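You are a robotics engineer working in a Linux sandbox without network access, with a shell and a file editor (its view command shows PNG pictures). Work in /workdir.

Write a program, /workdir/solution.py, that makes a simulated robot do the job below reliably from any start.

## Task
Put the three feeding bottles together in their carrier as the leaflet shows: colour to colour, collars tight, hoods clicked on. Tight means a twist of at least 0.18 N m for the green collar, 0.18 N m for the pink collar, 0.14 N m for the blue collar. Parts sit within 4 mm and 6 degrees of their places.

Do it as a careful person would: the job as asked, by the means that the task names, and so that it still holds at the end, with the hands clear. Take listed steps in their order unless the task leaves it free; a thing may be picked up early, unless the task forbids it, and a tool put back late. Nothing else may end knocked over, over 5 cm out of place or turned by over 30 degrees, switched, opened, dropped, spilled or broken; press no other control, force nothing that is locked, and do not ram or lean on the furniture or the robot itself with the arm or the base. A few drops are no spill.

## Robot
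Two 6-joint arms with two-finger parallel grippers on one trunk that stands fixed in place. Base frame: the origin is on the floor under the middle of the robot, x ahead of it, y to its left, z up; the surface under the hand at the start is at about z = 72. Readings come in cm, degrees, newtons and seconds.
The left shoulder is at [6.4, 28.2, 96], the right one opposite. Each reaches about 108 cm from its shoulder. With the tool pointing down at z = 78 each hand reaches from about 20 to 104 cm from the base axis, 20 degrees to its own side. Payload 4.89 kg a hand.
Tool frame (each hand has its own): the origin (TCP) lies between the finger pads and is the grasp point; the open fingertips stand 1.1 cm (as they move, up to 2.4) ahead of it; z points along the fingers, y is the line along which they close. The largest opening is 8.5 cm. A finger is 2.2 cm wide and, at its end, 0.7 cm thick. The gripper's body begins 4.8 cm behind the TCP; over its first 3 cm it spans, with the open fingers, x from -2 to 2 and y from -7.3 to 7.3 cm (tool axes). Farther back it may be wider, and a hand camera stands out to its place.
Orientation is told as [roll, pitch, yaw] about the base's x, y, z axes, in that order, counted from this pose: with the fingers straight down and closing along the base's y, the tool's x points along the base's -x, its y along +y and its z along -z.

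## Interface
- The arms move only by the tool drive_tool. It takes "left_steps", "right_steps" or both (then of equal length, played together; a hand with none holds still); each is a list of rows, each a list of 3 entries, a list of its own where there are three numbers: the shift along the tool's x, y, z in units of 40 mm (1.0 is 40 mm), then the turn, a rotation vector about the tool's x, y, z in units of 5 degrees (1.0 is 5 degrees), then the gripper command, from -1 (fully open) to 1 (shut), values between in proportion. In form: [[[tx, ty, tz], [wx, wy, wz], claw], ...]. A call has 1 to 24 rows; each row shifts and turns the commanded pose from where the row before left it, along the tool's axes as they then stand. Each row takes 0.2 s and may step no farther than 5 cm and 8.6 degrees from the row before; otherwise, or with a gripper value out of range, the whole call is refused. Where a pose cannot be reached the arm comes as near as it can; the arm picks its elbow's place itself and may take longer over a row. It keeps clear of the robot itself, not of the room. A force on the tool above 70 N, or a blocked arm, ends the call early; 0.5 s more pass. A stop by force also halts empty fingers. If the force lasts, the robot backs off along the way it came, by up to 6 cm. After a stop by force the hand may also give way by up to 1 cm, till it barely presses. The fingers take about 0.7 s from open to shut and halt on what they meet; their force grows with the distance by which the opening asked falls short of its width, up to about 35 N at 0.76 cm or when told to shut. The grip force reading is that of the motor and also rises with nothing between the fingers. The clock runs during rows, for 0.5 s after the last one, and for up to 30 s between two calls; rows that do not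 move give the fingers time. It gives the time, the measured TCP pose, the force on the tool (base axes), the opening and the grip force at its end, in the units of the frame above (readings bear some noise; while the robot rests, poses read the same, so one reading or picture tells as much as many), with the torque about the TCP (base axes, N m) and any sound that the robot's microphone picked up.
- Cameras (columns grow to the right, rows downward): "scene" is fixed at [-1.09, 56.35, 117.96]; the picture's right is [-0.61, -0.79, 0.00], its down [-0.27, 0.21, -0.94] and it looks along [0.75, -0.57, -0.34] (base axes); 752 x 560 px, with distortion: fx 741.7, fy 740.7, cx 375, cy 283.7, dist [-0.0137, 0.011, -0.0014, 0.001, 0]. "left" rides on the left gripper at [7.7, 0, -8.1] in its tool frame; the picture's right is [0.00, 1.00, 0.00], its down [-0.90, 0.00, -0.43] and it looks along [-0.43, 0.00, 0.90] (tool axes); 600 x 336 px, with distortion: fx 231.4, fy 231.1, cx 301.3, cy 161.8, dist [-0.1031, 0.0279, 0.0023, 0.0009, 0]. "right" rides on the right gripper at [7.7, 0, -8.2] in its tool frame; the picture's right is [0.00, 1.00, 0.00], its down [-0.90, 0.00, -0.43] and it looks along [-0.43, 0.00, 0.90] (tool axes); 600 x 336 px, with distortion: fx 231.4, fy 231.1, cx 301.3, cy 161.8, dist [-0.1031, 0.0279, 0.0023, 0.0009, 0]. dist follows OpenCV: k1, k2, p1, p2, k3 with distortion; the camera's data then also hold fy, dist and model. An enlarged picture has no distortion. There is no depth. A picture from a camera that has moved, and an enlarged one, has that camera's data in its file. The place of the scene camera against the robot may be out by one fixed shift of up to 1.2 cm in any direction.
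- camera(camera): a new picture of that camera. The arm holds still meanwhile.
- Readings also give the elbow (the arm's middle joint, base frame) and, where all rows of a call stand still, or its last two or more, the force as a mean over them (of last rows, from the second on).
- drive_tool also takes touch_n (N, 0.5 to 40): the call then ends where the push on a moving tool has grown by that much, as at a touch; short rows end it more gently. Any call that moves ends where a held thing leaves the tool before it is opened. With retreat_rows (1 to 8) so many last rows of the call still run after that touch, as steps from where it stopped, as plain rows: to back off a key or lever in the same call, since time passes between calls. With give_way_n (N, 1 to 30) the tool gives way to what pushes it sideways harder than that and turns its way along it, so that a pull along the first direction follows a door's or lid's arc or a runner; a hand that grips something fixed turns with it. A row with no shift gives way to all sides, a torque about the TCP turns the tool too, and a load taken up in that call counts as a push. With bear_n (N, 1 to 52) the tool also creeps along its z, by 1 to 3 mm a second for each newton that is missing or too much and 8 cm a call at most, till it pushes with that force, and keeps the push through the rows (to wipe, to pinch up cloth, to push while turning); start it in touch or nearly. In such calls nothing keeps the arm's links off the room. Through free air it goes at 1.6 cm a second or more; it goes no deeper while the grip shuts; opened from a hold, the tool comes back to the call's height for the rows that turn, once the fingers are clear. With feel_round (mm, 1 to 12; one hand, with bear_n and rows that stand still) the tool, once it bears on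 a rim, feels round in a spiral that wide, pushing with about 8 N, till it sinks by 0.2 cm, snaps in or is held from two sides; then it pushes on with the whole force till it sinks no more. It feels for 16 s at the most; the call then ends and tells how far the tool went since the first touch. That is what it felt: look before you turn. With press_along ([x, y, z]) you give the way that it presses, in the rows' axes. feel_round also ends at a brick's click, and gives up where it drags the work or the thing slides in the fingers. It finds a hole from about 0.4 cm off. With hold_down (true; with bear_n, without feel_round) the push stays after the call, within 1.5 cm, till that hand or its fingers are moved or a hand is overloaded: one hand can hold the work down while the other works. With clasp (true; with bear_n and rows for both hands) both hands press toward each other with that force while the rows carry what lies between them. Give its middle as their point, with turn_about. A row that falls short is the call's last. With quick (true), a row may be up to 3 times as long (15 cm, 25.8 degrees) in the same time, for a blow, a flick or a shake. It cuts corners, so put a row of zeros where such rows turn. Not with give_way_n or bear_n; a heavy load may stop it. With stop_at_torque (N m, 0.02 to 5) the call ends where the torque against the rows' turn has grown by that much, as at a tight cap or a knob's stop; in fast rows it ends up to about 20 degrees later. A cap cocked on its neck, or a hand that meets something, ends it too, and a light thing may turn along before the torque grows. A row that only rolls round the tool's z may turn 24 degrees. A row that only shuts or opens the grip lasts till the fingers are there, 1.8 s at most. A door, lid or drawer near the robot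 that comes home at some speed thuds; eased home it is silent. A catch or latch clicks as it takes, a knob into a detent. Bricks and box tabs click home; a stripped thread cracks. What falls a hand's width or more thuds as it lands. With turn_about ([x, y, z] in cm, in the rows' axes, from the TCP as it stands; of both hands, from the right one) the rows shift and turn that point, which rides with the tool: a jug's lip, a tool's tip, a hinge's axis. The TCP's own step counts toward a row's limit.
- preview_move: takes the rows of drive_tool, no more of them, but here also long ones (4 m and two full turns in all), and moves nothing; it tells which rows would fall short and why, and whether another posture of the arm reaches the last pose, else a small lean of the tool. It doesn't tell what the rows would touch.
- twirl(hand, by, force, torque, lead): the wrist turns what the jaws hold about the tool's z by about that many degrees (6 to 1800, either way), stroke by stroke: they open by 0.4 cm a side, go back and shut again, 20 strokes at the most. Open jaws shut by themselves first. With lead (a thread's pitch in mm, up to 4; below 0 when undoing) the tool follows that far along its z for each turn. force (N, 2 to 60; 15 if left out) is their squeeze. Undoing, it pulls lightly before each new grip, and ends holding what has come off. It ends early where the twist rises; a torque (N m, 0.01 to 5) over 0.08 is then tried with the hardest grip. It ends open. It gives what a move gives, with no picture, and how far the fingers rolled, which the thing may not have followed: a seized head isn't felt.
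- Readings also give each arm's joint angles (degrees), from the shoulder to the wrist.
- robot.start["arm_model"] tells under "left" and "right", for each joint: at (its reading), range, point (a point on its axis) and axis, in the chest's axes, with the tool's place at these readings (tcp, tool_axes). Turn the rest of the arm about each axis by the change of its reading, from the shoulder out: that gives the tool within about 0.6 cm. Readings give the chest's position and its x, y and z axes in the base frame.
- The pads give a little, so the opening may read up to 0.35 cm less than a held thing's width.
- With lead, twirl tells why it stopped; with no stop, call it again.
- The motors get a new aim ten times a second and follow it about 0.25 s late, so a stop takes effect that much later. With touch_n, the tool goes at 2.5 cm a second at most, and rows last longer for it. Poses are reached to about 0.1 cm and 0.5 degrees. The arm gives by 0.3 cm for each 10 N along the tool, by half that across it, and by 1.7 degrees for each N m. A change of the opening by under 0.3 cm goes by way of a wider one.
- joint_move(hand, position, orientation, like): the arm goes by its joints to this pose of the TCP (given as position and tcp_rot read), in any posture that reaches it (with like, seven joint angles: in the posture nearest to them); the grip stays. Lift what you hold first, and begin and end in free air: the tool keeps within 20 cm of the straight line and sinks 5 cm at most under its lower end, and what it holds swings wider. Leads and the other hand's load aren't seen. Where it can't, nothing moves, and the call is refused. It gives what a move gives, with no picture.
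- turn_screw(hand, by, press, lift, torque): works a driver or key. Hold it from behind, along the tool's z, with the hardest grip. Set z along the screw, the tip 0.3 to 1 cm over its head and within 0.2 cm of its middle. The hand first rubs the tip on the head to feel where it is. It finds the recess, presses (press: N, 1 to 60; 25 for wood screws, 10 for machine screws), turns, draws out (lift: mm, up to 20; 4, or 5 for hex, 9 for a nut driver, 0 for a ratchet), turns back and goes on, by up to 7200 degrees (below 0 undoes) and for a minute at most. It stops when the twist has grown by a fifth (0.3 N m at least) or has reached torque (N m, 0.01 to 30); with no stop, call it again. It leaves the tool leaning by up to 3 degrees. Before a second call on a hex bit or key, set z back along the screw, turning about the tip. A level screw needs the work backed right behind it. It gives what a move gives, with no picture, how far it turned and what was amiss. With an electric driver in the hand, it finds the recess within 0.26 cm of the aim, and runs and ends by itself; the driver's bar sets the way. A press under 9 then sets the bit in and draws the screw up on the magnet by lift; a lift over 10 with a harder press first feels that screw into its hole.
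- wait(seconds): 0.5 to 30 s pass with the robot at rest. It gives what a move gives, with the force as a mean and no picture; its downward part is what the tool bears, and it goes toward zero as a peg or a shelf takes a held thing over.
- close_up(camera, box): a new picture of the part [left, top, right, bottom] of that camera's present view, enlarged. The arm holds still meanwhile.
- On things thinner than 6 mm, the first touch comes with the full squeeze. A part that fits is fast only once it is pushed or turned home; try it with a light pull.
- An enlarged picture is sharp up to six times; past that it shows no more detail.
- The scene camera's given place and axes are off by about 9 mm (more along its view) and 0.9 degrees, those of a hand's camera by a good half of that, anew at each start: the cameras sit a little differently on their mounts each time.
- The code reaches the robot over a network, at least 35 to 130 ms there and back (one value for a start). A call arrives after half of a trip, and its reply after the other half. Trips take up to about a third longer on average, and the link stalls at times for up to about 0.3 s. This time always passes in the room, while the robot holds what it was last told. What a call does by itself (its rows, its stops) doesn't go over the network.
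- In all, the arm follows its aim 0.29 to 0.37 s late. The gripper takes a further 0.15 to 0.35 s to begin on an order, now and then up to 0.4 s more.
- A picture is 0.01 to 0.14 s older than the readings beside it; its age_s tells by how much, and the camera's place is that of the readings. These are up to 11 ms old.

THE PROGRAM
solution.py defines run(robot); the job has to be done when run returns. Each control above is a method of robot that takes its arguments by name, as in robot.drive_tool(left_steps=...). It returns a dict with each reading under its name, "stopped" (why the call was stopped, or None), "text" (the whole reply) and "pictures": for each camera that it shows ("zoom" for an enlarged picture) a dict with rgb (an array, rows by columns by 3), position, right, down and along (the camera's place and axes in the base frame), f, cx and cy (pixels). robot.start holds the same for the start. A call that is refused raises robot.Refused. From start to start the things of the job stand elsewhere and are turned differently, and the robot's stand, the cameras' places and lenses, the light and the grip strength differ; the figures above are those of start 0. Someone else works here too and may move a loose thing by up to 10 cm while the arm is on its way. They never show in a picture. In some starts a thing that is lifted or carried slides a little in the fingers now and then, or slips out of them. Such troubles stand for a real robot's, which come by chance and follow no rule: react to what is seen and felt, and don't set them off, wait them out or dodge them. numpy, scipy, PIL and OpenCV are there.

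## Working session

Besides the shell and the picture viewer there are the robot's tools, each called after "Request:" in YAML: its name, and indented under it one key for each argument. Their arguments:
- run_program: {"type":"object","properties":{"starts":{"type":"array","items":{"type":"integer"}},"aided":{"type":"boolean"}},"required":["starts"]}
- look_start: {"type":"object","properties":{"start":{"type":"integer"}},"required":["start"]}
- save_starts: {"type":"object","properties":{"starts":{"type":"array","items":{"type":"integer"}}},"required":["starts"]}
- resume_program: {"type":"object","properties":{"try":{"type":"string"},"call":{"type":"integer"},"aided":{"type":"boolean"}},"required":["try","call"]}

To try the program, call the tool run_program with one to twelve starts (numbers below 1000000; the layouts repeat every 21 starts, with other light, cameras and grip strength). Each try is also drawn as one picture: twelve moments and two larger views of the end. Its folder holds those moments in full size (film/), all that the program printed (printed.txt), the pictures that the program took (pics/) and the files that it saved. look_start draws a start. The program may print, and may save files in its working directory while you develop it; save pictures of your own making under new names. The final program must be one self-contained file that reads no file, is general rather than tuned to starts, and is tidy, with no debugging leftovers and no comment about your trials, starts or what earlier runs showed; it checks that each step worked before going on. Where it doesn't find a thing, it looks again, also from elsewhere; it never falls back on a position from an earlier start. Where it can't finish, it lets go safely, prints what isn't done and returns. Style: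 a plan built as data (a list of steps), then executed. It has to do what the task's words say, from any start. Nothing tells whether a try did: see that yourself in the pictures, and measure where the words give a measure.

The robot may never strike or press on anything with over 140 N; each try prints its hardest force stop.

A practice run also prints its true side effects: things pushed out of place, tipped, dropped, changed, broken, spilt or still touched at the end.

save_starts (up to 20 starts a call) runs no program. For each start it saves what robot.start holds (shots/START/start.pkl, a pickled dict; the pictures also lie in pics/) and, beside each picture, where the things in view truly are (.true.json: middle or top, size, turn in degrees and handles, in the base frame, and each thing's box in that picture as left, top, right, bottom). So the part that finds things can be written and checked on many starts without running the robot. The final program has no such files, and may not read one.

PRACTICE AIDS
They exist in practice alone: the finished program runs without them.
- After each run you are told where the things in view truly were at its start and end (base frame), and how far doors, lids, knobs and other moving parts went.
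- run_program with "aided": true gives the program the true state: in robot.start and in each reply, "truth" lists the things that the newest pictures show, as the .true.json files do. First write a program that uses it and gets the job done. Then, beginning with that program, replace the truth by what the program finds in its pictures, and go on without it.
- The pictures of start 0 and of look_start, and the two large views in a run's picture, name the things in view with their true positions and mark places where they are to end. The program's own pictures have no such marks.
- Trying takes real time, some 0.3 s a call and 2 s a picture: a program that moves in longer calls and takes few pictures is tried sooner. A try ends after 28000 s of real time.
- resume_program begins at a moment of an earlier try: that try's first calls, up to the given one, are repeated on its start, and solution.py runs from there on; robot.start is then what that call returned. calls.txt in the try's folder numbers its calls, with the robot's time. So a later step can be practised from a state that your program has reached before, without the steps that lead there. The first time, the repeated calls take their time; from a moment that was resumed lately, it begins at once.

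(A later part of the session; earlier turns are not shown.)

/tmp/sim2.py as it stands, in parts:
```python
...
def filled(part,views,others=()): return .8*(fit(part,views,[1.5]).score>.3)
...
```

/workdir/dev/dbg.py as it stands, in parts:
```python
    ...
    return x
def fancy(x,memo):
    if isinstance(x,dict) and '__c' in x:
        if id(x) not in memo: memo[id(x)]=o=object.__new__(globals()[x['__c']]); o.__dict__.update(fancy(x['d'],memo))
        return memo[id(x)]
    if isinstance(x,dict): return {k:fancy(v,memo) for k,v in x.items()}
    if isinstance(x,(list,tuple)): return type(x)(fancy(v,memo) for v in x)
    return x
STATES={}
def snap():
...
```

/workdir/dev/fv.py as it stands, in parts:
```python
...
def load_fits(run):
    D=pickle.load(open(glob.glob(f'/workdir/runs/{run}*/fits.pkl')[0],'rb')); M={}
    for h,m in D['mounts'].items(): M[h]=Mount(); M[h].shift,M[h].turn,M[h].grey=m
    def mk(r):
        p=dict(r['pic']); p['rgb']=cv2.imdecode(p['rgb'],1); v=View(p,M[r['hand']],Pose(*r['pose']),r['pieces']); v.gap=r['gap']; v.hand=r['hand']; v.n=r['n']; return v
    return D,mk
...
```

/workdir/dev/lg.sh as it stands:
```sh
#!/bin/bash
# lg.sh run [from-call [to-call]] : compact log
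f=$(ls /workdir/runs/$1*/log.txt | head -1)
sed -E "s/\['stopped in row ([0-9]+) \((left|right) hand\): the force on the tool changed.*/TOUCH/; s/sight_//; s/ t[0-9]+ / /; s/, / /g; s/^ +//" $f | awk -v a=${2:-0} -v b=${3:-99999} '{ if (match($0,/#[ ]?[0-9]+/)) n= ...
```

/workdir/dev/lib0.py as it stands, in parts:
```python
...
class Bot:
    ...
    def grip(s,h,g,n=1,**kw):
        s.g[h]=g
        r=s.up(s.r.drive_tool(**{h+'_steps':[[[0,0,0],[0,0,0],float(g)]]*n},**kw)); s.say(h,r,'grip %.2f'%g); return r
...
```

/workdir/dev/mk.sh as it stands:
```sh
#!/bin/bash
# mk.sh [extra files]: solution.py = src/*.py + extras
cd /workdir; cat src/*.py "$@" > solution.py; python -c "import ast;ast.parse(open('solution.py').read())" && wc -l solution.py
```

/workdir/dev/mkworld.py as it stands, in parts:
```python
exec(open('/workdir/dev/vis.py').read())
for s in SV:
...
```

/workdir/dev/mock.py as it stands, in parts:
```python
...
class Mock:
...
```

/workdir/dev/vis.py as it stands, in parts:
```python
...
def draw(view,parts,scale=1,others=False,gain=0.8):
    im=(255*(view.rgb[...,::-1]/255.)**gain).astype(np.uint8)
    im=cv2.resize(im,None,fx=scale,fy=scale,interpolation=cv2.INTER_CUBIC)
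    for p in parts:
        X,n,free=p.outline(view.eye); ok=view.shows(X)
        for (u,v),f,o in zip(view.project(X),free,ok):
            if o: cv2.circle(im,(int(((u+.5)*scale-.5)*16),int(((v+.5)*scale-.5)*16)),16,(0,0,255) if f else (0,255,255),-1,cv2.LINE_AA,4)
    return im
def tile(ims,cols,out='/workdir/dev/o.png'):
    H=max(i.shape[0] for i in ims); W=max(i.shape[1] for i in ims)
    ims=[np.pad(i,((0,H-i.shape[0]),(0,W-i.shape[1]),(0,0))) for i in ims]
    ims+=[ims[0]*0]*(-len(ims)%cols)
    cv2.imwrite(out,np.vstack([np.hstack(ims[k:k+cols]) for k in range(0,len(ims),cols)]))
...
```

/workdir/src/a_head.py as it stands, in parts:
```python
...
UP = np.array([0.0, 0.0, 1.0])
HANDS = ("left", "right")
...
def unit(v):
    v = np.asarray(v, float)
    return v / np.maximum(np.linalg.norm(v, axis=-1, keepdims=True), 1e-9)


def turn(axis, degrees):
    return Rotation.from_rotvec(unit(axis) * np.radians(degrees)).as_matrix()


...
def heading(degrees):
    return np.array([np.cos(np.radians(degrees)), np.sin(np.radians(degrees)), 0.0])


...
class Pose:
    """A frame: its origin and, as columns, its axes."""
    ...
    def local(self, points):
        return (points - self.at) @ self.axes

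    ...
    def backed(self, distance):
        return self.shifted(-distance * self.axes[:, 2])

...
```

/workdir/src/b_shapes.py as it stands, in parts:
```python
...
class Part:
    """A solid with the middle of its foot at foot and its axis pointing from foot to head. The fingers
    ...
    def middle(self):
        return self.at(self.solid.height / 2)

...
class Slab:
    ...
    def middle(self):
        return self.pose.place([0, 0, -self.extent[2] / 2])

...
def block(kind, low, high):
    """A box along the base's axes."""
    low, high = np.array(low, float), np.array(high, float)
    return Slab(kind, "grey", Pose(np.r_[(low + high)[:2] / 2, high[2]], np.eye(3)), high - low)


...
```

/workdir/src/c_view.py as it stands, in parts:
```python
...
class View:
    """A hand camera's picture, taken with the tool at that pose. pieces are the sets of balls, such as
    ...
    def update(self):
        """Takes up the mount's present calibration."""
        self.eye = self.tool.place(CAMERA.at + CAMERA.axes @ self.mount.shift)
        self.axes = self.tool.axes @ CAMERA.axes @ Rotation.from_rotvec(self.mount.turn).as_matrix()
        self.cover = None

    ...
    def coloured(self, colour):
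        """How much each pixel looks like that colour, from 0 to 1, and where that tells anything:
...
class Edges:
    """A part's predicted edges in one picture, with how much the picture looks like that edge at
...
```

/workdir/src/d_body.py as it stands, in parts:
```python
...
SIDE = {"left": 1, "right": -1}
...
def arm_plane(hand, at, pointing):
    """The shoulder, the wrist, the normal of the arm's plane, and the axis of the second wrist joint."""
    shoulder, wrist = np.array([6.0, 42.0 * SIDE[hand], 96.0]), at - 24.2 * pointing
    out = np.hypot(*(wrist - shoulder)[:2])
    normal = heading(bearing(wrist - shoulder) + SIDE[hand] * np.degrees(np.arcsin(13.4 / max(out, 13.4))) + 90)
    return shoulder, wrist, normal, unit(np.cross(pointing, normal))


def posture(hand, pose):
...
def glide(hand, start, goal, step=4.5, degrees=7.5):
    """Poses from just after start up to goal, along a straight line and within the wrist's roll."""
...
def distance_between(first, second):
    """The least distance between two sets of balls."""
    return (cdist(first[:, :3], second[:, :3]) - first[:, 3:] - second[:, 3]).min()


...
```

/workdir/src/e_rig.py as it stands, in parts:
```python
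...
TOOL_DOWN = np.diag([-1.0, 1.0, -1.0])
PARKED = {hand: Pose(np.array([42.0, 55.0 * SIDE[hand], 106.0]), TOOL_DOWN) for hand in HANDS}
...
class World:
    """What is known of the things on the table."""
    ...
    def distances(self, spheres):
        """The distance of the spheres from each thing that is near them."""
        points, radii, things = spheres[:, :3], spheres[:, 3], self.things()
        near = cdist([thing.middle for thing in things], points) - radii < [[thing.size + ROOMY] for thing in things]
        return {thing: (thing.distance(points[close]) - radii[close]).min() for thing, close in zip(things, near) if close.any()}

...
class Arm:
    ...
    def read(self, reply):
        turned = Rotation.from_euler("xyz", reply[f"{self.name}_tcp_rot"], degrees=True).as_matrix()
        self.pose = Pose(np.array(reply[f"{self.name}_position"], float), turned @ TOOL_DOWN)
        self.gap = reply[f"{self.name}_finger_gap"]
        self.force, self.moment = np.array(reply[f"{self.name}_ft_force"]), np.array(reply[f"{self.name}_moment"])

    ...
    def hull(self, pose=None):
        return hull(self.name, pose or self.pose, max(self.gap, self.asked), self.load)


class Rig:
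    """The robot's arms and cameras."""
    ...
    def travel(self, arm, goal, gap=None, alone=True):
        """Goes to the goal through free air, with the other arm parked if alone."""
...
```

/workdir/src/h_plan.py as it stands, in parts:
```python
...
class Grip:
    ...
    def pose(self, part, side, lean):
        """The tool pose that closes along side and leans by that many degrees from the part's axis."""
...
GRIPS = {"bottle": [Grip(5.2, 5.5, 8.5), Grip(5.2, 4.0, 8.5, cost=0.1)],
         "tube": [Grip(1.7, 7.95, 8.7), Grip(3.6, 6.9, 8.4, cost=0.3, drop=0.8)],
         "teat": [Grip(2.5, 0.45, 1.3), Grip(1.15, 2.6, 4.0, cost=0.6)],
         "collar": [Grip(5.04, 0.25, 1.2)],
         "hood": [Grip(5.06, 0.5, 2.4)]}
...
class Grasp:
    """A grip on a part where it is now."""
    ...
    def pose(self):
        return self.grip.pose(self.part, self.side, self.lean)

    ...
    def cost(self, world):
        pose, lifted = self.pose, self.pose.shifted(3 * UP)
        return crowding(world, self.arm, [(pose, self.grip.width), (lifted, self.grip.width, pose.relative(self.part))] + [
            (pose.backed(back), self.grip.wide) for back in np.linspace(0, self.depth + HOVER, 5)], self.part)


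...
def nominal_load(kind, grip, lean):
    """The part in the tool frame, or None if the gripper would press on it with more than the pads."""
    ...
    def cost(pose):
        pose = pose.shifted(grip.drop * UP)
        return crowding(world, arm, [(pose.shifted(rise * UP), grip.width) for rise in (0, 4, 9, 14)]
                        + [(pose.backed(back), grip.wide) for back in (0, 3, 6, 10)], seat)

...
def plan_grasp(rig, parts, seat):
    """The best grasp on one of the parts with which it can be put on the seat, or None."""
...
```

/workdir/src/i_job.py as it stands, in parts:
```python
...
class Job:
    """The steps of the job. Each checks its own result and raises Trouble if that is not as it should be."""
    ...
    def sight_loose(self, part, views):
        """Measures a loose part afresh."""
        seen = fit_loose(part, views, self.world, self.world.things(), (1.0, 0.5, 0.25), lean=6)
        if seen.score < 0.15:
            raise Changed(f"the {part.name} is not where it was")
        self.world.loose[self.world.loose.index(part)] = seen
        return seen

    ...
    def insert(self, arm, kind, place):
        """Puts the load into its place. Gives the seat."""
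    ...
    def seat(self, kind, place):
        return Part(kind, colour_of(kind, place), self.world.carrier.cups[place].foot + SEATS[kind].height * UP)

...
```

```bash
cd /workdir && for s in 1 4 5 6; do echo "== $s"; dev/lg.sh 018_start$s | grep -B4 -A5 -E "TROUBLE.*(missed|not where|another)" | cut -c1-150; done; echo; grep -H "sight_load" runs/018*/log.txt | awk '$10>0.25' | sed -E "s/runs.018_start//; s/log.txt: *//" | cut -c1-120
```

```text
== 1
>put #253 teat green
loose #256 amber teat sc 0.67 d [-0.09 0.01 0.14] ERR [-0.07 -0.0 0.09] tilt 0.0/0
loose #258 amber teat sc 0.17 d [-0.0 -0.0 0.0] ERR [7.53 -3.9 0.09] tilt 0.0/0
reach #262 left w2.5 lean 0
TROUBLE #263 the fingers missed the amber teat
>survey #265
find_parts #285 co0.75 co0.72 co0.70 ho0.69 ho0.55 ho0.54 te0.64 te0.62 te0.59
>put #285 teat pink
loose #288 amber teat sc 0.66 d [-0.06 -0.01 0.17] ERR [0.0 -0.06 0.08] tilt 0.0/0
loose #290 amber teat sc 0.66 d [-0.01 0.01 -0.02] ERR [-0.01 -0.05 0.05] tilt 0.0/0
== 4
lower #204 short -0.03 F [-0.6 -0.2 -0.2]
inspect #208 white tube sc 0.44 d [-0.0 -0.11 -0.03] ERR [-0.03 -0.11 0.0] tilt 2.7/0
>put #209 tube blue
loose #213 white tube sc 0.53 d [0.69 0.35 -0.14] ERR [-0.02 0.01 -0.01] tilt 77.8/79
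TROUBLE #213 the white tube needs another grasp
>put #213 tube blue
loose #216 white tube sc 0.42 d [-0.02 0.03 0.03] ERR [-0.03 0.04 0.03] tilt 77.6/79
loose #218 white tube sc 0.40 d [0.01 -0.03 -0.05] ERR [-0.03 0.01 -0.03] tilt 77.8/79
reach #221 left w1.7 lean -50
standing #229 blue bottle sc 0.65 d [0.08 -0.01 0.0] ERR [0.0 -0.01 -0.02] tilt 0.0/0
--
>put #285 teat pink
loose #288 amber teat sc 0.69 d [-0.1 -0.09 0.14] ERR [-0.04 -0.07 0.11] tilt 0.0/0
loose #290 amber teat sc 0.20 d [0.0 0.0 -0.01] ERR [-5.24 -1.97 0.11] tilt 0.0/0
reach #293 left w2.5 lean 0
TROUBLE #294 the fingers missed the amber teat
>survey #296
find_parts #314 co0.76 ho0.73 ho0.72 co0.67 ho0.66 co0.59 te0.66 te0.62
>put #314 teat blue
loose #317 amber teat sc 0.65 d [-0.06 -0.07 0.17] ERR [0.01 -0.06 0.1] tilt 0.0/0
loose #319 amber teat sc 0.69 d [0.0 -0.01 0.02] ERR [0.02 -0.07 0.12] tilt 0.0/0
== 5
lower #153 short 0.02 F [-0.6 0.4 0.4]
inspect #157 blue bottle sc 0.65 d [0.03 -0.07 0.02] ERR [0.07 -0.04 -0.02] tilt 0.3/0
>put #158 tube green
loose #161 white tube sc 0.18 d [-0.02 0.04 0.04] ERR [-0.01 0.04 0.04] tilt 0.0/0
TROUBLE #163 the white tube is not where it was
>survey #163
find_parts #180 ho0.82 ho0.77 ho0.77 co0.77 co0.75 co0.63 te0.69 te0.63 te0.63 tu0.62 tu0.58 tu0.49
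>put #180 tube pink
loose #183 white tube sc 0.18 d [-0.02 0.04 0.02] ERR [-0.01 0.03 0.04] tilt 0.0/0
TROUBLE #185 the white tube is not where it was
>survey #185
find_parts #202 ho0.82 ho0.77 co0.77 ho0.77 co0.73 co0.65 te0.68 te0.64 te0.63 tu0.62 tu0.60 tu0.48
>put #202 tube blue
loose #205 white tube sc 0.29 d [-0.03 0.03 0.02] ERR [-0.02 0.03 0.03] tilt 0.0/0
loose #207 white tube sc 0.21 d [0.0 0.0 -0.04] ERR [-0.01 0.03 -0.01] tilt 0.0/0
== 6
>put #755 hood pink
loose #758 pink hood sc 0.55 d [-0.05 -0.05 0.11] ERR [-0.05 -0.02 0.12] tilt 0.0/0
loose #760 pink hood sc 0.55 d [-0.01 0.01 -0.02] ERR [-0.06 -0.01 0.1] tilt 0.0/0
reach #764 right w5.06 lean 0
TROUBLE #765 the fingers missed the pink hood
>survey #767
find_parts #790 ho0.69 ho0.42
>put #790 hood blue
loose #793 blue hood sc 0.31 d [-0.15 -0.03 0.13] ERR [-0.01 -0.0 0.08] tilt 0.0/0
loose #795 blue hood sc 0.33 d [-0.0 0.0 -0.02] ERR [-0.01 -0.0 0.06] tilt 0.0/0

2/sight_load #204 t303 gap 1.57 sc 0.55 change 0.31 ERR [0.01, 0.05, -0.03] tilt 1.7/1
6/sight_load #384 t591 gap 2.57 sc 0.59 change 0.34 ERR [-0.02, -0.01, -0.04] tilt 1.1/1
7/sight_load #468 t693 gap 4.89 sc 0.77 change 0.38 ERR [0.04, -0.02, 0.04] tilt 1.2/1
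8/sight_load #332 t500 gap 2.55 sc 0.65 change 0.31 ERR [0.01, -0.03, -0.05] tilt 0.8/1
```

```bash
cd /workdir && export OMP_NUM_THREADS=1; cat > dev/st.py <<'E'
# load_state(run,n) -> Job with the state logged before call n
exec(open('/workdir/dev/vis.py').read())
sys.path.insert(0,'/workdir/dev'); from mock import Mock
_d=open('/workdir/dev/dbg.py').read(); exec(_d[_d.index('def fancy'):_d.index('STATES={}')])
@cache
def load_run(run): return pickle.load(open(glob.glob(f'/workdir/runs/{run}*/fits.pkl')[0],'rb'))
def load_state(run,n):
    D=load_run(run); n=max(k for k in D['states'] if k<=n); S=fancy(D['states'][n],{}); j=Job(Mock(0))
    j.world.__dict__.update(S['world'].__dict__); j.__dict__.update(S['job'])
    for a,d,l in zip(j.rig.arms,S['arms'],D['lens']): a.__dict__.update(d); a.lens=l
    return j
def rec_view(j,r):
    p=dict(r['pic']); p['rgb']=cv2.imdecode(p['rgb'],1); return View(p,j.rig.arms[HANDS.index(r['hand'])].mount,Pose(*r['pose']),r['pieces'])
E
cat > dev/t5.py <<'E'
exec(open('/workdir/dev/st.py').read())
j=load_state('018_start8',214); D=load_run('018_start8')
r=[r for r in D['all'] if r['hand']=='left' and r['n']<=232][-1]; P=Pose(np.array([68.24,-16.34,86.74]),r['pose'][1]); print(P.axes[:,2])
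L=posture('left',P).links; print(L[:,:3].round(1).tolist())
print({t.kind+str(t.middle.round()):round(d,1) for t,d in j.world.distances(L).items() if d<5})
j=load_state('018_start3',401); part=[p for p in j.world.loose if p.name=='pink collar']; print(part[0].middle,part[0].axis)
g=plan_grasp(j.rig,part,j.seat('collar','pink')); print(g.arm.name,g.lean,g.pose.at,g.pose.axes[:,2])
for spin in range(0,360,45):
  for lean in (-20,0,20):
    side=turn(part[0].axis,spin)@unit(np.cross(part[0].axis,UP)); g=Grasp(j.rig.arms[1],part[0],GRIPS['collar'][0],side,lean)
    print(spin,lean,round(posture('right',g.pose).spare),round(posture('right',g.pose.backed(10)).spare),round(g.cost(j.world),1),end=' | ')
E
python3 dev/t5.py; python3 -c "
import pickle; s=pickle.load(open('shots/0/start.pkl','rb')); 
for j in s['arm_model']['right']['joints'] if 'joints' in s['arm_model']['right'] else s['arm_model']['right'].items(): print(j)"
```

```text
[ 0.986  0.006 -0.168]
[[44.7, -16.8, 92.8], [44.1, -16.2, 89.2], [43.5, -15.6, 85.7], [42.9, -15.0, 82.2], [42.3, -14.3, 78.7], [42.7, -14.8, 81.1], [45.4, -12.2, 81.1], [48.0, -9.6, 81.1], [50.6, -7.0, 81.1], [53.3, -4.5, 81.1], [52.3, -5.4, 81.1], [50.0, -3.1, 84.7], [47.7, -0.7, 88.4], [45.4, 1.6, 92.0], [43.1, 4.0, 95.7], [40.9, 6.3, 99.3], [38.6, 8.7, 103.0], [36.3, 11.0, 106.6], [34.0, 13.4, 110.2]]
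{'table[75.  0. 66.]': np.float64(2.1), 'board[63. -8. 72.]': np.float64(3.3), 'collar[ 56. -10.  74.]': np.float64(2.4), 'teat[47. -8. 74.]': np.float64(1.0)}
[ 32.534 -45.138  73.633] [-0.317 -0.006  0.948]
left 10 [ 32.314 -44.979  75.176] [ 0.171 -0.084 -0.982]
0 -20 -56 -13 inf | 0 0 -16 -2 inf | 0 20 3 9 inf | 45 -20 -16 -4 inf | 45 0 -16 -2 inf | 45 20 -1 5 inf | 90 -20 -5 -3 inf | 90 0 -16 -2 inf | 90 20 -9 -9 inf | 135 -20 2 9 inf | 135 0 -16 -2 inf | 135 20 -88 -45 inf | 180 -20 3 9 inf | 180 0 -16 -2 inf | 180 20 -56 -13 inf | 225 -20 -1 5 inf | 225 0 -16 -2 inf | 225 20 -16 -4 inf | 270 -20 -9 -9 inf | 270 0 -16 -2 inf | 270 20 -5 4 inf | 315 -20 -88 -45 inf | 315 0 -16 -2 inf | 315 20 2 9 inf | ('at', [4.76, 15.65, 0.0, 87.01, 102.66, 90.0, 4.76])
('range', [[-170.0, 170.0], [-95.0, 112.0], [0.0, 0.0], [2.0, 164.0], [-66.0, 273.0], [-170.0, 170.0], [-175.0, 175.0]])
('point', [[6.0, -42.0, 0.0], [4.85, -28.25, 0.0], [4.85, -28.25, 0.0], [17.37, -40.35, 40.92], [55.48, -37.17, 32.33], [54.43, -24.52, 32.33], [64.39, -23.69, 22.33]])
('axis', [[0.0, 0.0, 1.0], [-0.0831, 0.9965, 0.0], [0.0, 0.0, 0.0], [-0.0831, 0.9965, 0.0], [0.0831, -0.9965, 0.0], [-0.9965, -0.0831, 0.0], [0.0, 0.0, -1.0]])
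('slides', [False, False, False, False, False, False, False])
('tcp', [64.39, -23.69, 8.13])
('tool_axes', [[-1.0, 0.0, 0.0], [0.0, 1.0, 0.0], [0.0, 0.0, -1.0]])
```

```bash
cd /workdir && ls runs/018_start3/film; python3 - <<'E'
import cv2,glob,numpy as np
f=sorted(glob.glob('/workdir/runs/018_start3/film/*'))
ims=[cv2.imread(x) for x in f[-4:-2]]
print(f[-4:-2],[i.shape for i in ims])
cv2.imwrite('/workdir/dev/o.png',np.hstack(ims))
E
```

```text
00_0s.png
01_27s.png
02_79s.png
03_104s.png
04_132s.png
05_167s.png
06_223s.png
07_279s.png
08_353s.png
09_435s.png
10_568s.png
11_671s.png
['/workdir/runs/018_start3/film/08_353s.png', '/workdir/runs/018_start3/film/09_435s.png'] [(400, 640, 3), (400, 640, 3)]
```

View /workdir/dev/o.png

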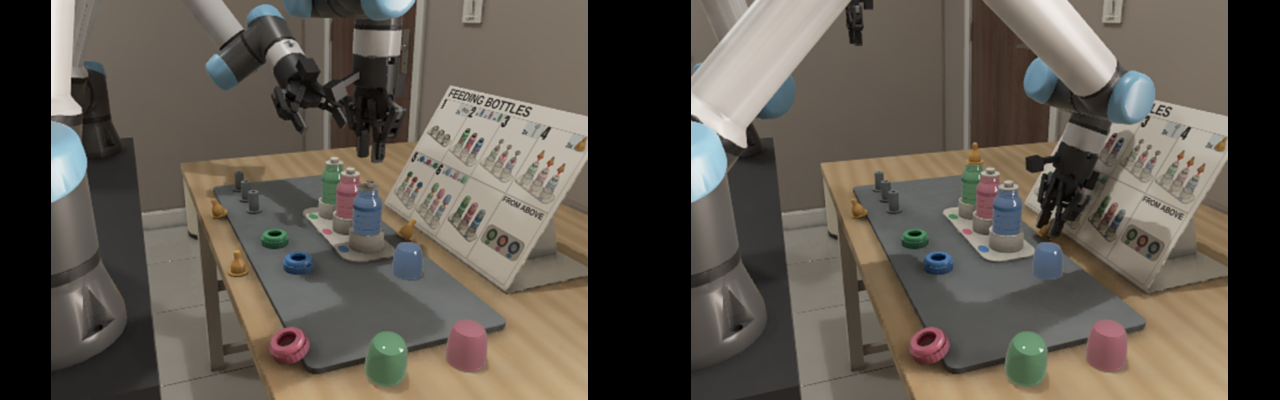

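```bash
cd /workdir && export OMP_NUM_THREADS=1; cat > dev/t5.py <<'E'
exec(open('/workdir/dev/st.py').read())
j=load_state('018_start3',401); part=[p for p in j.world.loose if p.name=='pink collar'][0]; print(j.world.board.pose.at)
for lean in (-50,-40,-30,-20,20,30,40,50):
  print(lean,bool(nominal_load('collar',GRIPS['collar'][0],lean)),end=': ')
  for spin in range(-60,61,15):
    side=turn(part.axis,spin+180*(lean<0))@unit(np.cross(part.axis,UP)); g=Grasp(j.rig.arms[1],part,GRIPS['collar'][0],side,lean)
    d=j.world.distances(hull('right',g.pose,g.grip.wide)); 
    print(round(posture('right',g.pose).spare),round(min(v for t,v in d.items() if t is not part),2),round(g.cost(j.world),1),end=' | ')
  print()
E
python3 dev/t5.py; grep -E "collar|hood|teat|tube|bottle " dev/lay.txt | sed -E 's/[][,]//g' | awk '{for(i=1;i<=NF;i++) if($i ~ /^-?[0-9]/){x=$i;y=$(i+1);break}; d=sqrt((x-6)^2+((y<0?-y:y)-42)^2); if(d<33) print d,$0}' | sort -n | cut -c1-110 | head -20
```

```text
[ 48.492 -13.005  72.953]
-50 True: 3 0.22 inf | 6 -1.12 inf | 9 -1.05 inf | 13 0.52 0.4 | 17 0.53 0.2 | 21 0.52 0.2 | 19 0.66 0.0 | 17 0.41 0.1 | 13 0.22 0.5 | 
-40 True: 1 0.27 inf | 6 0.47 0.6 | 10 0.71 0.4 | 16 0.58 0.2 | 18 0.54 0.1 | 16 0.58 0.2 | 14 0.71 0.2 | 11 0.47 0.3 | 7 0.27 0.7 | 
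-30 True: -1 0.3 inf | 6 0.51 0.6 | 11 0.76 0.3 | 11 0.63 0.3 | 11 0.54 0.3 | 9 0.63 0.4 | 7 0.76 0.5 | 4 0.51 0.7 | 1 0.3 inf | 
-20 True: -3 0.34 inf | 2 0.55 inf | 3 0.81 inf | 4 0.69 inf | 3 0.5 inf | 2 0.69 inf | 1 0.81 inf | -1 0.55 inf | -4 0.34 inf | 
20 True: 1 0.34 inf | 2 0.55 inf | 3 0.81 inf | 4 0.69 inf | 3 0.5 inf | 2 0.69 inf | 1 0.81 inf | -1 0.55 inf | -4 0.34 inf | 
30 True: 8 0.3 0.6 | 10 0.51 0.4 | 11 0.76 0.3 | 11 0.63 0.3 | 11 0.54 0.3 | 9 0.63 0.4 | 7 0.76 0.5 | 4 0.51 0.7 | 1 0.3 inf | 
40 True: 15 0.27 0.3 | 16 0.47 0.1 | 17 0.71 0.1 | 18 0.58 0.1 | 18 0.54 0.1 | 16 0.58 0.2 | 14 0.71 0.2 | 11 0.47 0.3 | 7 0.27 0.7 | 
50 True: 19 0.22 0.3 | 20 0.41 0.0 | 21 0.66 0.0 | 22 0.52 0.1 | 22 0.53 0.0 | 21 0.52 0.1 | 19 0.66 0.0 | 17 0.41 0.1 | 13 0.22 0.5 | 
26.3059    pink hood      32.0 -38.0 75.2 5.1 5.1 5.0 171.0 TILT 17 71.9 78.4
26.5814    pink collar    32.4 -45.1 73.7 5.1 5.1 2.0 -121.0 TILT 17 71.7 75.7
30.3152    vent tube      31.1 25.0 76.3 3.6 3.6 8.7 106.0  72.0 80.7
30.6589    teat           36.6 -40.1 74.0 3.6 3.6 4.0 -101.0  72.0 76.0
30.9071    vent tube      36.5 37.0 76.3 3.6 3.6 8.7 170.0  72.0 80.7
31.0358    teat           31.9 24.9 74.5 3.6 3.6 4.0 -171.0 TILT 21 71.9 77.2
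31.0698    green hood     36.2 -49.3 75.0 5.1 5.1 5.0 -12.0 TILT 13 71.8 78.2
31.4816    green hood     36.5 -49.8 75.0 5.1 5.1 5.0 171.0 TILT 12 71.8 78.2
32.3396    green collar   37.7 -35.6 73.8 5.1 5.1 2.0 -2.0 TILT 19 72.0 75.6
32.9632    teat           30.9 -20.4 74.0 3.6 3.6 4.0 62.0  72.0 76.0
```

```bash
cd /workdir && cat > dev/e8.py <<'E'

import pickle,re
def run(robot):
    w=World(); w.fixed=[block("unknown",(25,-80,72),(115,80,99))]; rig=Rig(robot,w); L,R=rig.arms; rng=np.random.default_rng(0); out=[]
    def rp(at,t):
        return Pose(np.array(at,float),turn(heading(rng.uniform(0,360)),rng.uniform(0,t))@turn(UP,rng.uniform(-90,90))@TOOL_DOWN)
    for rpose,lpose in ((PARKED['right'],Pose(np.array([40,10,104.]),TOOL_DOWN)),(Pose(np.array([65,-5,103.]),TOOL_DOWN),Pose(np.array([55,30,104.]),TOOL_DOWN)),(Pose(np.array([50,5,103.]),turn([1,0,0],40)@TOOL_DOWN),Pose(np.array([55,36,104.]),turn([1,0,0],-30)@TOOL_DOWN))):
        rig.travel(L,PARKED['left'],alone=False); rig.travel(R,rpose,alone=False); rig.travel(L,lpose,alone=False)
        for k in range(70):
            goal=rp(rpose.at+rng.uniform([-20,-10,-20],[15,15,25]),50)
            if rpose is PARKED['right'] and k%2: goal=rp(rng.uniform([28,-50,80],[50,-20,105]),30)
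            P=glide('left',L.aim,goal,step=2.5)[:48]
            P=P[len(P)-24:] if len(P)>24 else P
            rows=[]; a=L.aim
            for p in P:
                rows.append([(a.local(p.at)/4).tolist(),(Rotation.from_matrix(a.axes.T@p.axes).as_rotvec(degrees=True)/5).tolist(),-1.0]); a=p
            try: t=robot.preview_move(left_steps=rows)['text']
            except Exception as e: t='EXC '+str(e)
            out.append((t,[(p.at,p.axes) for p in P],(R.pose.at,R.pose.axes)))
    pickle.dump(out,open('prev.pkl','wb')); print(out[0][0][:400]); print(out[1][0][:400])
E
dev/mk.sh dev/e8.py
```

```text
1700 solution.py
```

Request:
run_program:
  starts: [0]
  aided: true

```text
start 0: the program ran to its end; ended at 40 s after 219 calls; force stops 0; side effects: none; picture: runs/019_start0/film.png
truly, at the start (base frame, cm): green feeding bottle middle [82.6, 19.9, 78.6], turned 83.0 degrees; vent tube middle [52.2, 24.6, 76.3], turned -26.0 degrees; teat middle [66.7, 25.9, 75.0], turned -141.0 degrees; pink feeding bottle middle [55.8, 9.8, 78.6], turned -91.0 degrees; vent tube middle [77.4, 36.1, 76.3], turned 42.0 degrees; teat middle [50.3, -23.6, 74.0], turned -12.0 degrees; blue feeding bottle middle [54.2, 2.5, 78.6], turned -173.0 degrees; vent tube middle [73.9, 17.5, 74.2], turned -30.0 degrees; teat middle [54.8, 17.5, 75.0], turned 16.0 degrees; green collar middle [63.7, -1.7, 74.0], turned -62.0 degrees; green hood middle [79.7, -31.0, 75.5], turned -24.0 degrees; pink collar middle [52.3, -33.3, 73.7], turned -177.0 degrees; pink hood middle [59.8, -44.6, 74.5], turned 59.0 degrees; blue collar middle [68.7, -25.0, 74.0], turned 150.0 degrees; blue hood middle [77.2, -22.6, 75.5], turned -29.0 degrees; bottle carrier middle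 [73.9, -3.0, 74.9], turned -90.0 degrees
truly, at the end (base frame, cm): green feeding bottle middle [82.6, 19.9, 78.6], turned 83.0 degrees; vent tube middle [52.2, 24.6, 76.3], turned -26.0 degrees; teat middle [66.7, 25.9, 75.0], turned -141.0 degrees; pink feeding bottle middle [55.8, 9.8, 78.6], turned -91.0 degrees; vent tube middle [77.4, 36.1, 76.3], turned 42.0 degrees; blue feeding bottle middle [54.2, 2.5, 78.6], turned -173.0 degrees; vent tube middle [73.9, 17.5, 74.2], turned -30.0 degrees; teat middle [54.8, 17.5, 75.0], turned 16.0 degrees; green collar middle [63.7, -1.7, 74.0], turned -62.0 degrees; green hood middle [79.7, -31.0, 75.5], turned -24.0 degrees; blue collar middle [68.7, -25.0, 74.0], turned 150.0 degrees; blue hood middle [77.2, -22.6, 75.5], turned -29.0 degrees; grey draining board middle [68.5, -3.0, 74.7], turned -90.0 degrees; bottle carrier middle [73.9, -3.0, 74.9], turned -90.0 degrees
left hand would fall short: row 12, 13, 14, 15, 16, 17, 18, 19, 20, 21, 22, 23, 24 (row 12: joint 3 at its end (1 is at the shoulder); short by 1.3 cm and 2.0 degrees; no clear posture reaches the last pose from here)
left hand would fall short: row 17, 18, 19, 20, 21, 22, 23, 24 (row 17: joint 3 at its end (1 is at the shoulder); short by 2.6 cm and 2.0 degrees; no clear posture reaches the last pose from here)
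```

```bash
cd /workdir && export OMP_NUM_THREADS=1; cat > dev/t5.py <<'E'
exec(open('/workdir/dev/vis.py').read())
import re
O=pickle.load(open('runs/019_start0/prev.pkl','rb'))
print(Counter(re.sub(r'[0-9., ]+',' ',o[0])[:90] for o in O).most_common(8))
def segs(h,P):
    sh,wr,n,ax=arm_plane(h,P.at,P.axes[:,2]); L=posture(h,P).links; bend=wr-10*ax; end=bend+SIDE[h]*13.4*n; el=L[-1,:3]; off=-SIDE[h]*13.8*n
    S=dict(hand=(P.at,P.backed(10).at),w3=(P.backed(10).at,wr),w2=(wr,bend),w1=(bend,end),fore=(end,el),elb=(el,el+off),upper=(el+off,sh+off),sho=(sh+off,sh))
    return {k:np.linspace(a,b,25) for k,(a,b) in S.items()}
res=[];free={}
for t,P,R in O:
    m=re.search(r'\(row (\d+): the arm would meet the (\w+)',t); f=re.search(r'\(row (\d+)',t); B=segs('right',Pose(*R))
    for i,p in enumerate(P[:int(f.group(1)) if f else 99]):
        A=segs('left',Pose(*p)); d={(a,b):cdist(A[a],B[b]).min() for a in A for b in B}
        if m and i==int(m.group(1))-1:
            if i>0: res.append((sorted((round(v,1),k) for k,v in d.items())[:2],round(distance_between(hull('left',Pose(*p),8.5),hull('right',Pose(*R),8.5)),1),p[0].round(),m.group(2)))
        elif not(f and i==int(f.group(1))-1):
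            for k,v in d.items(): free[k]=min(free.get(k,99),v)
for r in sorted(res,key=lambda r:-r[1])[:26]: print(r[1],[(float(a),*b) for a,b in r[0]],r[2],r[3])
print(len(res),{'-'.join(k):round(float(v),1) for k,v in free.items() if v<20})
E
python3 dev/t5.py
```

```text
[('every row is in reach', 103), ('left hand would fall short: row (row : the arm would meet the other arm; short by cm and d', 63), ('left hand would fall short: row (row : joint at its end ( is at the shoulder); short by cm', 44)]
11.7 [(16.2, 'w1', 'upper'), (16.2, 'w2', 'upper')] [ 33. -32.  85.] other
7.4 [(10.2, 'w1', 'upper'), (10.2, 'w2', 'upper')] [ 30. -32.  98.] other
0.3 [(12.0, 'w2', 'w1'), (12.0, 'w2', 'w2')] [ 31. -38.  98.] other
-0.4 [(10.2, 'w2', 'fore'), (10.2, 'w3', 'fore')] [ 31. -43. 105.] other
-0.5 [(9.0, 'hand', 'w1'), (9.0, 'hand', 'w2')] [ 52.   1. 125.] other
-0.5 [(8.2, 'w2', 'w3'), (8.5, 'w3', 'w3')] [69. 12. 97.] other
-0.5 [(10.6, 'w2', 'w3'), (10.6, 'w3', 'hand')] [68.  5. 90.] other
-0.8 [(8.0, 'w3', 'w2'), (9.0, 'hand', 'hand')] [ 60.   2. 113.] other
-0.9 [(10.5, 'w2', 'hand'), (10.6, 'w2', 'w3')] [73.  9. 88.] other
-1.0 [(11.9, 'hand', 'w1'), (11.9, 'hand', 'w2')] [ 51.  -8. 114.] other
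-1.0 [(8.3, 'w3', 'w2'), (8.3, 'w3', 'w3')] [ 61.   7. 111.] other
-1.3 [(8.5, 'hand', 'w3'), (10.3, 'hand', 'w2')] [ 70.   2. 119.] other
-1.3 [(10.6, 'hand', 'w1'), (10.6, 'hand', 'w2')] [ 51.  -3. 113.] other
-1.4 [(10.1, 'hand', 'w1'), (10.1, 'hand', 'w2')] [ 50.  -1. 117.] other
-1.6 [(6.5, 'w3', 'hand'), (9.0, 'w2', 'hand')] [51. 10. 85.] other
-1.6 [(8.5, 'w2', 'w3'), (8.8, 'w2', 'hand')] [65. 13. 98.] other
-1.7 [(7.5, 'w3', 'w2'), (7.5, 'w3', 'w3')] [ 65.   7. 115.] other
-1.9 [(9.4, 'hand', 'hand'), (9.4, 'hand', 'w3')] [ 70.   3. 113.] other
-1.9 [(7.5, 'w3', 'hand'), (8.7, 'hand', 'hand')] [59. 14. 93.] other
-2.0 [(6.4, 'hand', 'w3'), (6.9, 'hand', 'w2')] [ 70.  -0. 125.] other
-2.0 [(6.9, 'hand', 'w3'), (9.6, 'hand', 'w2')] [ 64.   2. 120.] other
-2.0 [(8.6, 'w3', 'w2'), (8.6, 'w3', 'w3')] [ 72.   3. 116.] other
-2.0 [(7.9, 'w2', 'w3'), (7.9, 'w3', 'w3')] [ 59.  14. 101.] other
-2.0 [(7.3, 'hand', 'hand'), (7.3, 'w3', 'hand')] [40. 10. 97.] other
-2.1 [(7.2, 'w3', 'hand'), (8.9, 'hand', 'hand')] [58.  5. 88.] other
-2.3 [(8.6, 'w2', 'w1'), (8.6, 'w2', 'w2')] [ 59.   7. 103.] other
63 {'hand-hand': 0.3, 'hand-w3': 2.3, 'hand-w2': 8.4, 'hand-w1': 10.4, 'hand-upper': 14.2, 'hand-sho': 14.2, 'w3-hand': 1.9, 'w3-w3': 2.9, 'w3-w2': 7.6, 'w3-w1': 9.1, 'w3-fore': 12.3, 'w3-upper': 12.5, 'w3-sho': 16.1, 'w2-hand': 9.0, 'w2-w3': 8.2, 'w2-w2': 8.5, 'w2-w1': 9.9, 'w2-fore': 12.3, 'w2-elb': 18.5, 'w2-upper': 9.3, 'w2-sho': 14.9, 'w1-hand': 10.9, 'w1-w3': 9.0, 'w1-w2': 9.1, 'w1-w1': 15.1, 'w1-fore': 17.7, 'w1-elb': 18.5, 'w1-upper': 9.4, 'w1-sho': 15.3, 'fore-hand': 19.9, 'fore-w3': 20.0, 'fore-w2': 15.1, 'fore-w1': 15.1}
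```

```bash
cd /workdir && export OMP_NUM_THREADS=1; cat > dev/t5.py <<'E'
exec(open('/workdir/dev/st.py').read())
R={}; ims=[]
for s in range(1,9):
    run=f'018_start{s}'; D=load_run(run); j=load_state(run,100); seen=set()
    for f in D['fits'][::-1]:
        if f['who']!='fit_loose' or f['n'] in seen: continue
        seen.add(f['n']); k,c=f['guess'][:2]; p=Part(k,c,*f['got']); v=rec_view(j,f['views'][-1]); e=Edges(p,v,.25)
        fl=filled(p,[v]); ed=e.likeness[:,22:27].max(1).mean() if e.count else 0
        R.setdefault((k,p.tilt>45),[]).append((round(fl,2),round(float(ed),2),f'{s}#{f["n"]}'))
        if k=='tube' and p.tilt<45 and s==5 and f['n']<170: ims+=[draw(v,[p])[:, 130:470],np.repeat(np.uint8(255*v.coloured('white')[0])[:,130:470,None],3,2)]
for k,v in R.items(): print(k,len(v),'fill',[(float(a),b,c) for a,b,c in sorted(v)[:5]],'edge',sorted(b for a,b,c in v)[:5])
tile(ims,4)
E
python3 dev/t5.py
```

```text
('hood', np.False_) 38 fill [(0.7300000190734863, 0.24, '1#817'), (0.75, 0.29, '1#819'), (0.7699999809265137, 0.46, '6#793'), (0.7799999713897705, 0.51, '6#795'), (0.800000011920929, 0.39, '1#758')] edge [0.24, 0.29, 0.39, 0.42, 0.42]
('collar', np.False_) 40 fill [(0.8700000047683716, 0.78, '4#376'), (0.9100000262260437, 0.74, '2#416'), (0.9200000166893005, 0.68, '5#405'), (0.9200000166893005, 0.79, '4#378'), (0.9399999976158142, 0.65, '2#357')] edge [0.58, 0.6, 0.61, 0.61, 0.62]
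('teat', np.False_) 50 fill [(0.0, 0.02, '4#290'), (0.0, 0.03, '1#258'), (0.8100000023841858, 0.66, '2#255'), (0.8299999833106995, 0.59, '6#367'), (0.8600000143051147, 0.69, '2#257')] edge [0.02, 0.03, 0.52, 0.53, 0.53]
('tube', np.True_) 23 fill [(0.49000000953674316, 0.71, '2#193'), (0.5, 0.68, '2#222'), (0.5400000214576721, 0.68, '2#224'), (0.6200000047683716, 0.67, '4#218'), (0.6299999952316284, 0.69, '1#229')] edge [0.65, 0.66, 0.66, 0.67, 0.67]
('tube', np.False_) 30 fill [(0.1599999964237213, 0.5, '5#185'), (0.20999999344348907, 0.52, '5#163'), (0.27000001072883606, 0.5, '5#207'), (0.36000001430511475, 0.51, '5#161'), (0.3700000047683716, 0.51, '5#183')] edge [0.44, 0.45, 0.46, 0.47, 0.47]
('bottle', np.False_) 40 fill [(0.5299999713897705, 0.39, '6#139'), (0.5699999928474426, 0.34, '1#135'), (0.5899999737739563, 0.63, '3#137'), (0.6000000238418579, 0.67, '7#136'), (0.6100000143051147, 0.38, '6#80')] edge [0.34, 0.36, 0.37, 0.37, 0.38]
('bottle', np.True_) 8 fill [(0.9200000166893005, 0.57, '2#133'), (0.9399999976158142, 0.62, '2#131'), (0.9399999976158142, 0.71, '5#103'), (0.9599999785423279, 0.72, '7#107'), (0.9800000190734863, 0.71, '5#105')] edge [0.57, 0.62, 0.66, 0.67, 0.7]
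```

View /workdir/dev/o.png

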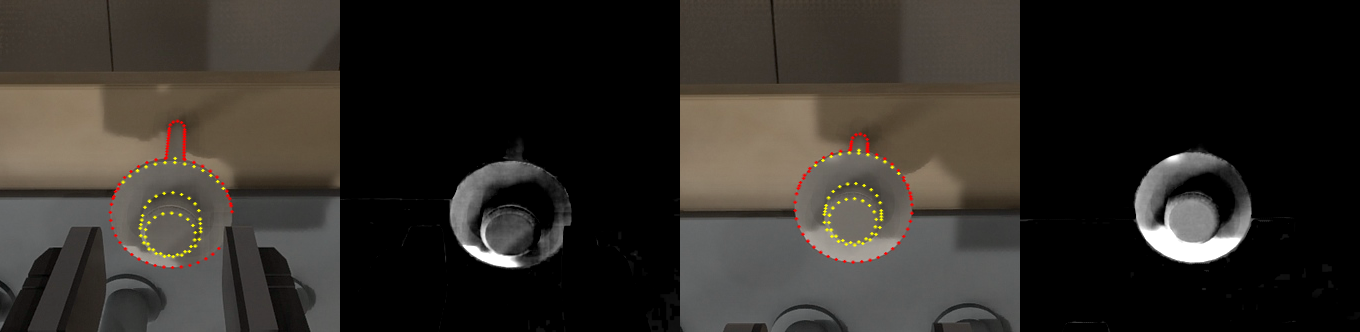

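```bash
cd /workdir && for s in 1 2 4 5 6 7; do awk '/^>tighten/{t=1} /^>put/{t=0} t&&/inspect|stroke/' runs/018_start$s/log.txt | sed -E 's/ +(stroke|inspect) #[0-9]+ t[0-9]+//; s/, / /g; s/F \[.*//; s/(green|pink|blue) collar//' | paste - - ; done | cut -c1-140; grep -h -m1 find_parts runs/018*/log.txt | cut -c1-150; export OMP_NUM_THREADS=1; python3 - <<'E'
import pickle,glob,numpy as np,collections
S=collections.defaultdict(list)
for f in glob.glob('/workdir/runs/018*/fits.pkl'):
    for w,a,e0,e1,n in pickle.load(open(f,'rb'))['settles']: S[w,a].append((e0,e1,n))
for k,v in S.items(): v=np.array(v); print(k,len(v),'before',np.percentile(v[:,0],[50,95]).round(2),'after',np.percentile(v[:,1],[50,95,100]).round(2),'calls',v[:,2].mean().round(1))
E
```

```text
 True 70 M [0.05 -0.05 0.34] 	  sc 0.54 d [0.13 -0.11 0.12] ERR [-0.01 -0.06 0.06] tilt 0.7/0
 True 70 M [0.09 -0.55 0.4] 	  sc 0.26 d [0.05 -0.11 0.09] ERR [0.03 0.03 0.04] tilt 2.8/0
 True 70 M [0.02 0.12 0.36] 	  sc 0.36 d [-0.04 0.02 0.12] ERR [0.02 -0.01 0.06] tilt 0.7/0
 True 70 M [0.0 0.35 0.36] 	  sc 0.50 d [-0.09 0.0 0.13] ERR [0.06 -0.03 0.12] tilt 0.5/0
 True 70 M [0.37 -0.34 0.36] 	  sc 0.42 d [-0.14 -0.07 0.06] ERR [0.02 0.01 0.05] tilt 0.5/0
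 True 70 M [0.01 -0.02 0.34] 	  sc 0.47 d [0.02 0.05 -0.0] ERR [-0.07 0.09 -0.02] tilt 0.5/0
 True 70 M [-0.04 0.26 0.34] 	  sc 0.67 d [-0.1 -0.16 0.11] ERR [0.01 -0.05 0.09] tilt 1.7/0
 True 70 M [-0.13 0.19 0.38] 	  sc 0.40 d [-0.01 -0.18 0.04] ERR [-0.0 -0.01 0.02] tilt 0.2/0
 True 70 M [-0.09 0.02 0.39] 	  sc 0.54 d [-0.48 0.06 -0.21] ERR [-0.36 0.24 -0.23] tilt 1.8/0
 True 70 M [0.0 -0.01 0.37] 	  sc 0.40 d [-0.06 -0.05 0.05] ERR [0.02 -0.04 0.01] tilt 0.4/0
 True 70 M [0.03 -0.05 0.35] 	  sc 0.38 d [-0.02 -0.03 0.19] ERR [0.01 -0.04 0.15] tilt 3.5/0
 True 70 M [0.01 0.02 0.36] 	  sc 0.51 d [-0.19 0.03 0.11] ERR [-0.01 0.08 0.07] tilt 0.5/0
 True 70 M [0.26 0.14 0.37] 	  sc 0.53 d [0.12 -0.1 0.04] ERR [0.01 0.01 0.03] tilt 0.4/0
 True 70 M [0.08 0.2 0.4] 	  sc 0.58 d [0.35 -0.09 -0.21] ERR [0.26 -0.02 -0.21] tilt 2.2/0
 True 70 M [0.19 -0.25 0.35] 	  sc 0.46 d [-0.09 -0.01 0.1] ERR [-0.04 0.03 0.1] tilt 1.1/0
 True 70 M [-0.09 -0.01 0.35] 	  sc 0.51 d [-0.03 0.13 0.07] ERR [0.02 0.09 0.08] tilt 0.7/0
 True 70 M [0.1 -0.07 0.35] 	  sc 0.49 d [0.08 -0.15 0.05] ERR [-0.02 -0.02 0.06] tilt 0.5/0
 True 70 M [-0.16 0.02 0.43] 	  sc 0.50 d [-0.2 0.17 -0.39] ERR [-0.16 0.24 -0.38] tilt 2.7/0
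  find_parts #74 t62 bo0.56 bo0.50 bo0.38 co0.75 co0.72 co0.70 ho0.70 ho0.59 ho0.54 te0.63 te0.63 tu0.61 te0.59 tu0.59 tu0.44
  find_parts #72 t62 bo0.88 bo0.57 bo0.55 ho0.79 ho0.76 ho0.75 co0.74 co0.71 co0.66 te0.63 tu0.59 tu0.59 te0.57 te0.56 tu0.55
  find_parts #72 t54 bo0.53 bo0.52 bo0.51 co0.75 ho0.74 co0.73 ho0.71 co0.69 ho0.53 te0.65 te0.54 te0.49 tu0.47 tu0.45 tu0.45
  find_parts #72 t61 bo0.60 bo0.58 bo0.52 ho0.74 co0.73 ho0.73 ho0.68 co0.67 co0.61 tu0.68 te0.64 te0.62 te0.62 tu0.56 tu0.51
  find_parts #72 t62 bo0.81 bo0.62 bo0.55 ho0.83 ho0.82 ho0.78 co0.77 co0.74 co0.74 te0.69 te0.67 tu0.66 te0.64 tu0.62 tu0.51
  find_parts #76 t67 bo0.68 bo0.42 bo0.34 co0.77 co0.73 co0.72 ho0.67 ho0.59 ho0.45 te0.51 te0.50 te0.48 tu0.47 tu0.45 tu0.44
  find_parts #74 t61 bo0.64 bo0.63 bo0.58 co0.76 ho0.72 co0.72 co0.72 ho0.72 ho0.52 tu0.62 tu0.60 te0.60 tu0.57 te0.54 te0.53
  find_parts #72 t56 bo0.54 bo0.49 bo0.45 ho0.84 co0.74 co0.73 co0.73 ho0.70 ho0.64 te0.65 te0.65 te0.59 tu0.52 tu0.46 tu0.44
('travel', (0.5,)) 985 before [0.25 0.63] after [ 0.22  0.44 19.18] calls 0.1
('reach', (0.08,)) 112 before [0.15 0.28] after [0.06 0.1  0.14] calls 1.4
('insert', (0.15,)) 129 before [0.17 0.35] after [0.09 0.14 0.15] calls 0.6
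('lower', ()) 129 before [0.13 0.27] after [0.06 0.12 0.21] calls 2.2
('tighten', (0.1,)) 36 before [2.46 3.24] after [0.09 0.1  0.11] calls 1.9
('tighten', ()) 36 before [0.15 0.26] after [0.06 0.14 0.15] calls 2.3
('tighten', (0.15,)) 186 before [0.1  0.18] after [0.09 0.14 0.15] calls 0.1
```

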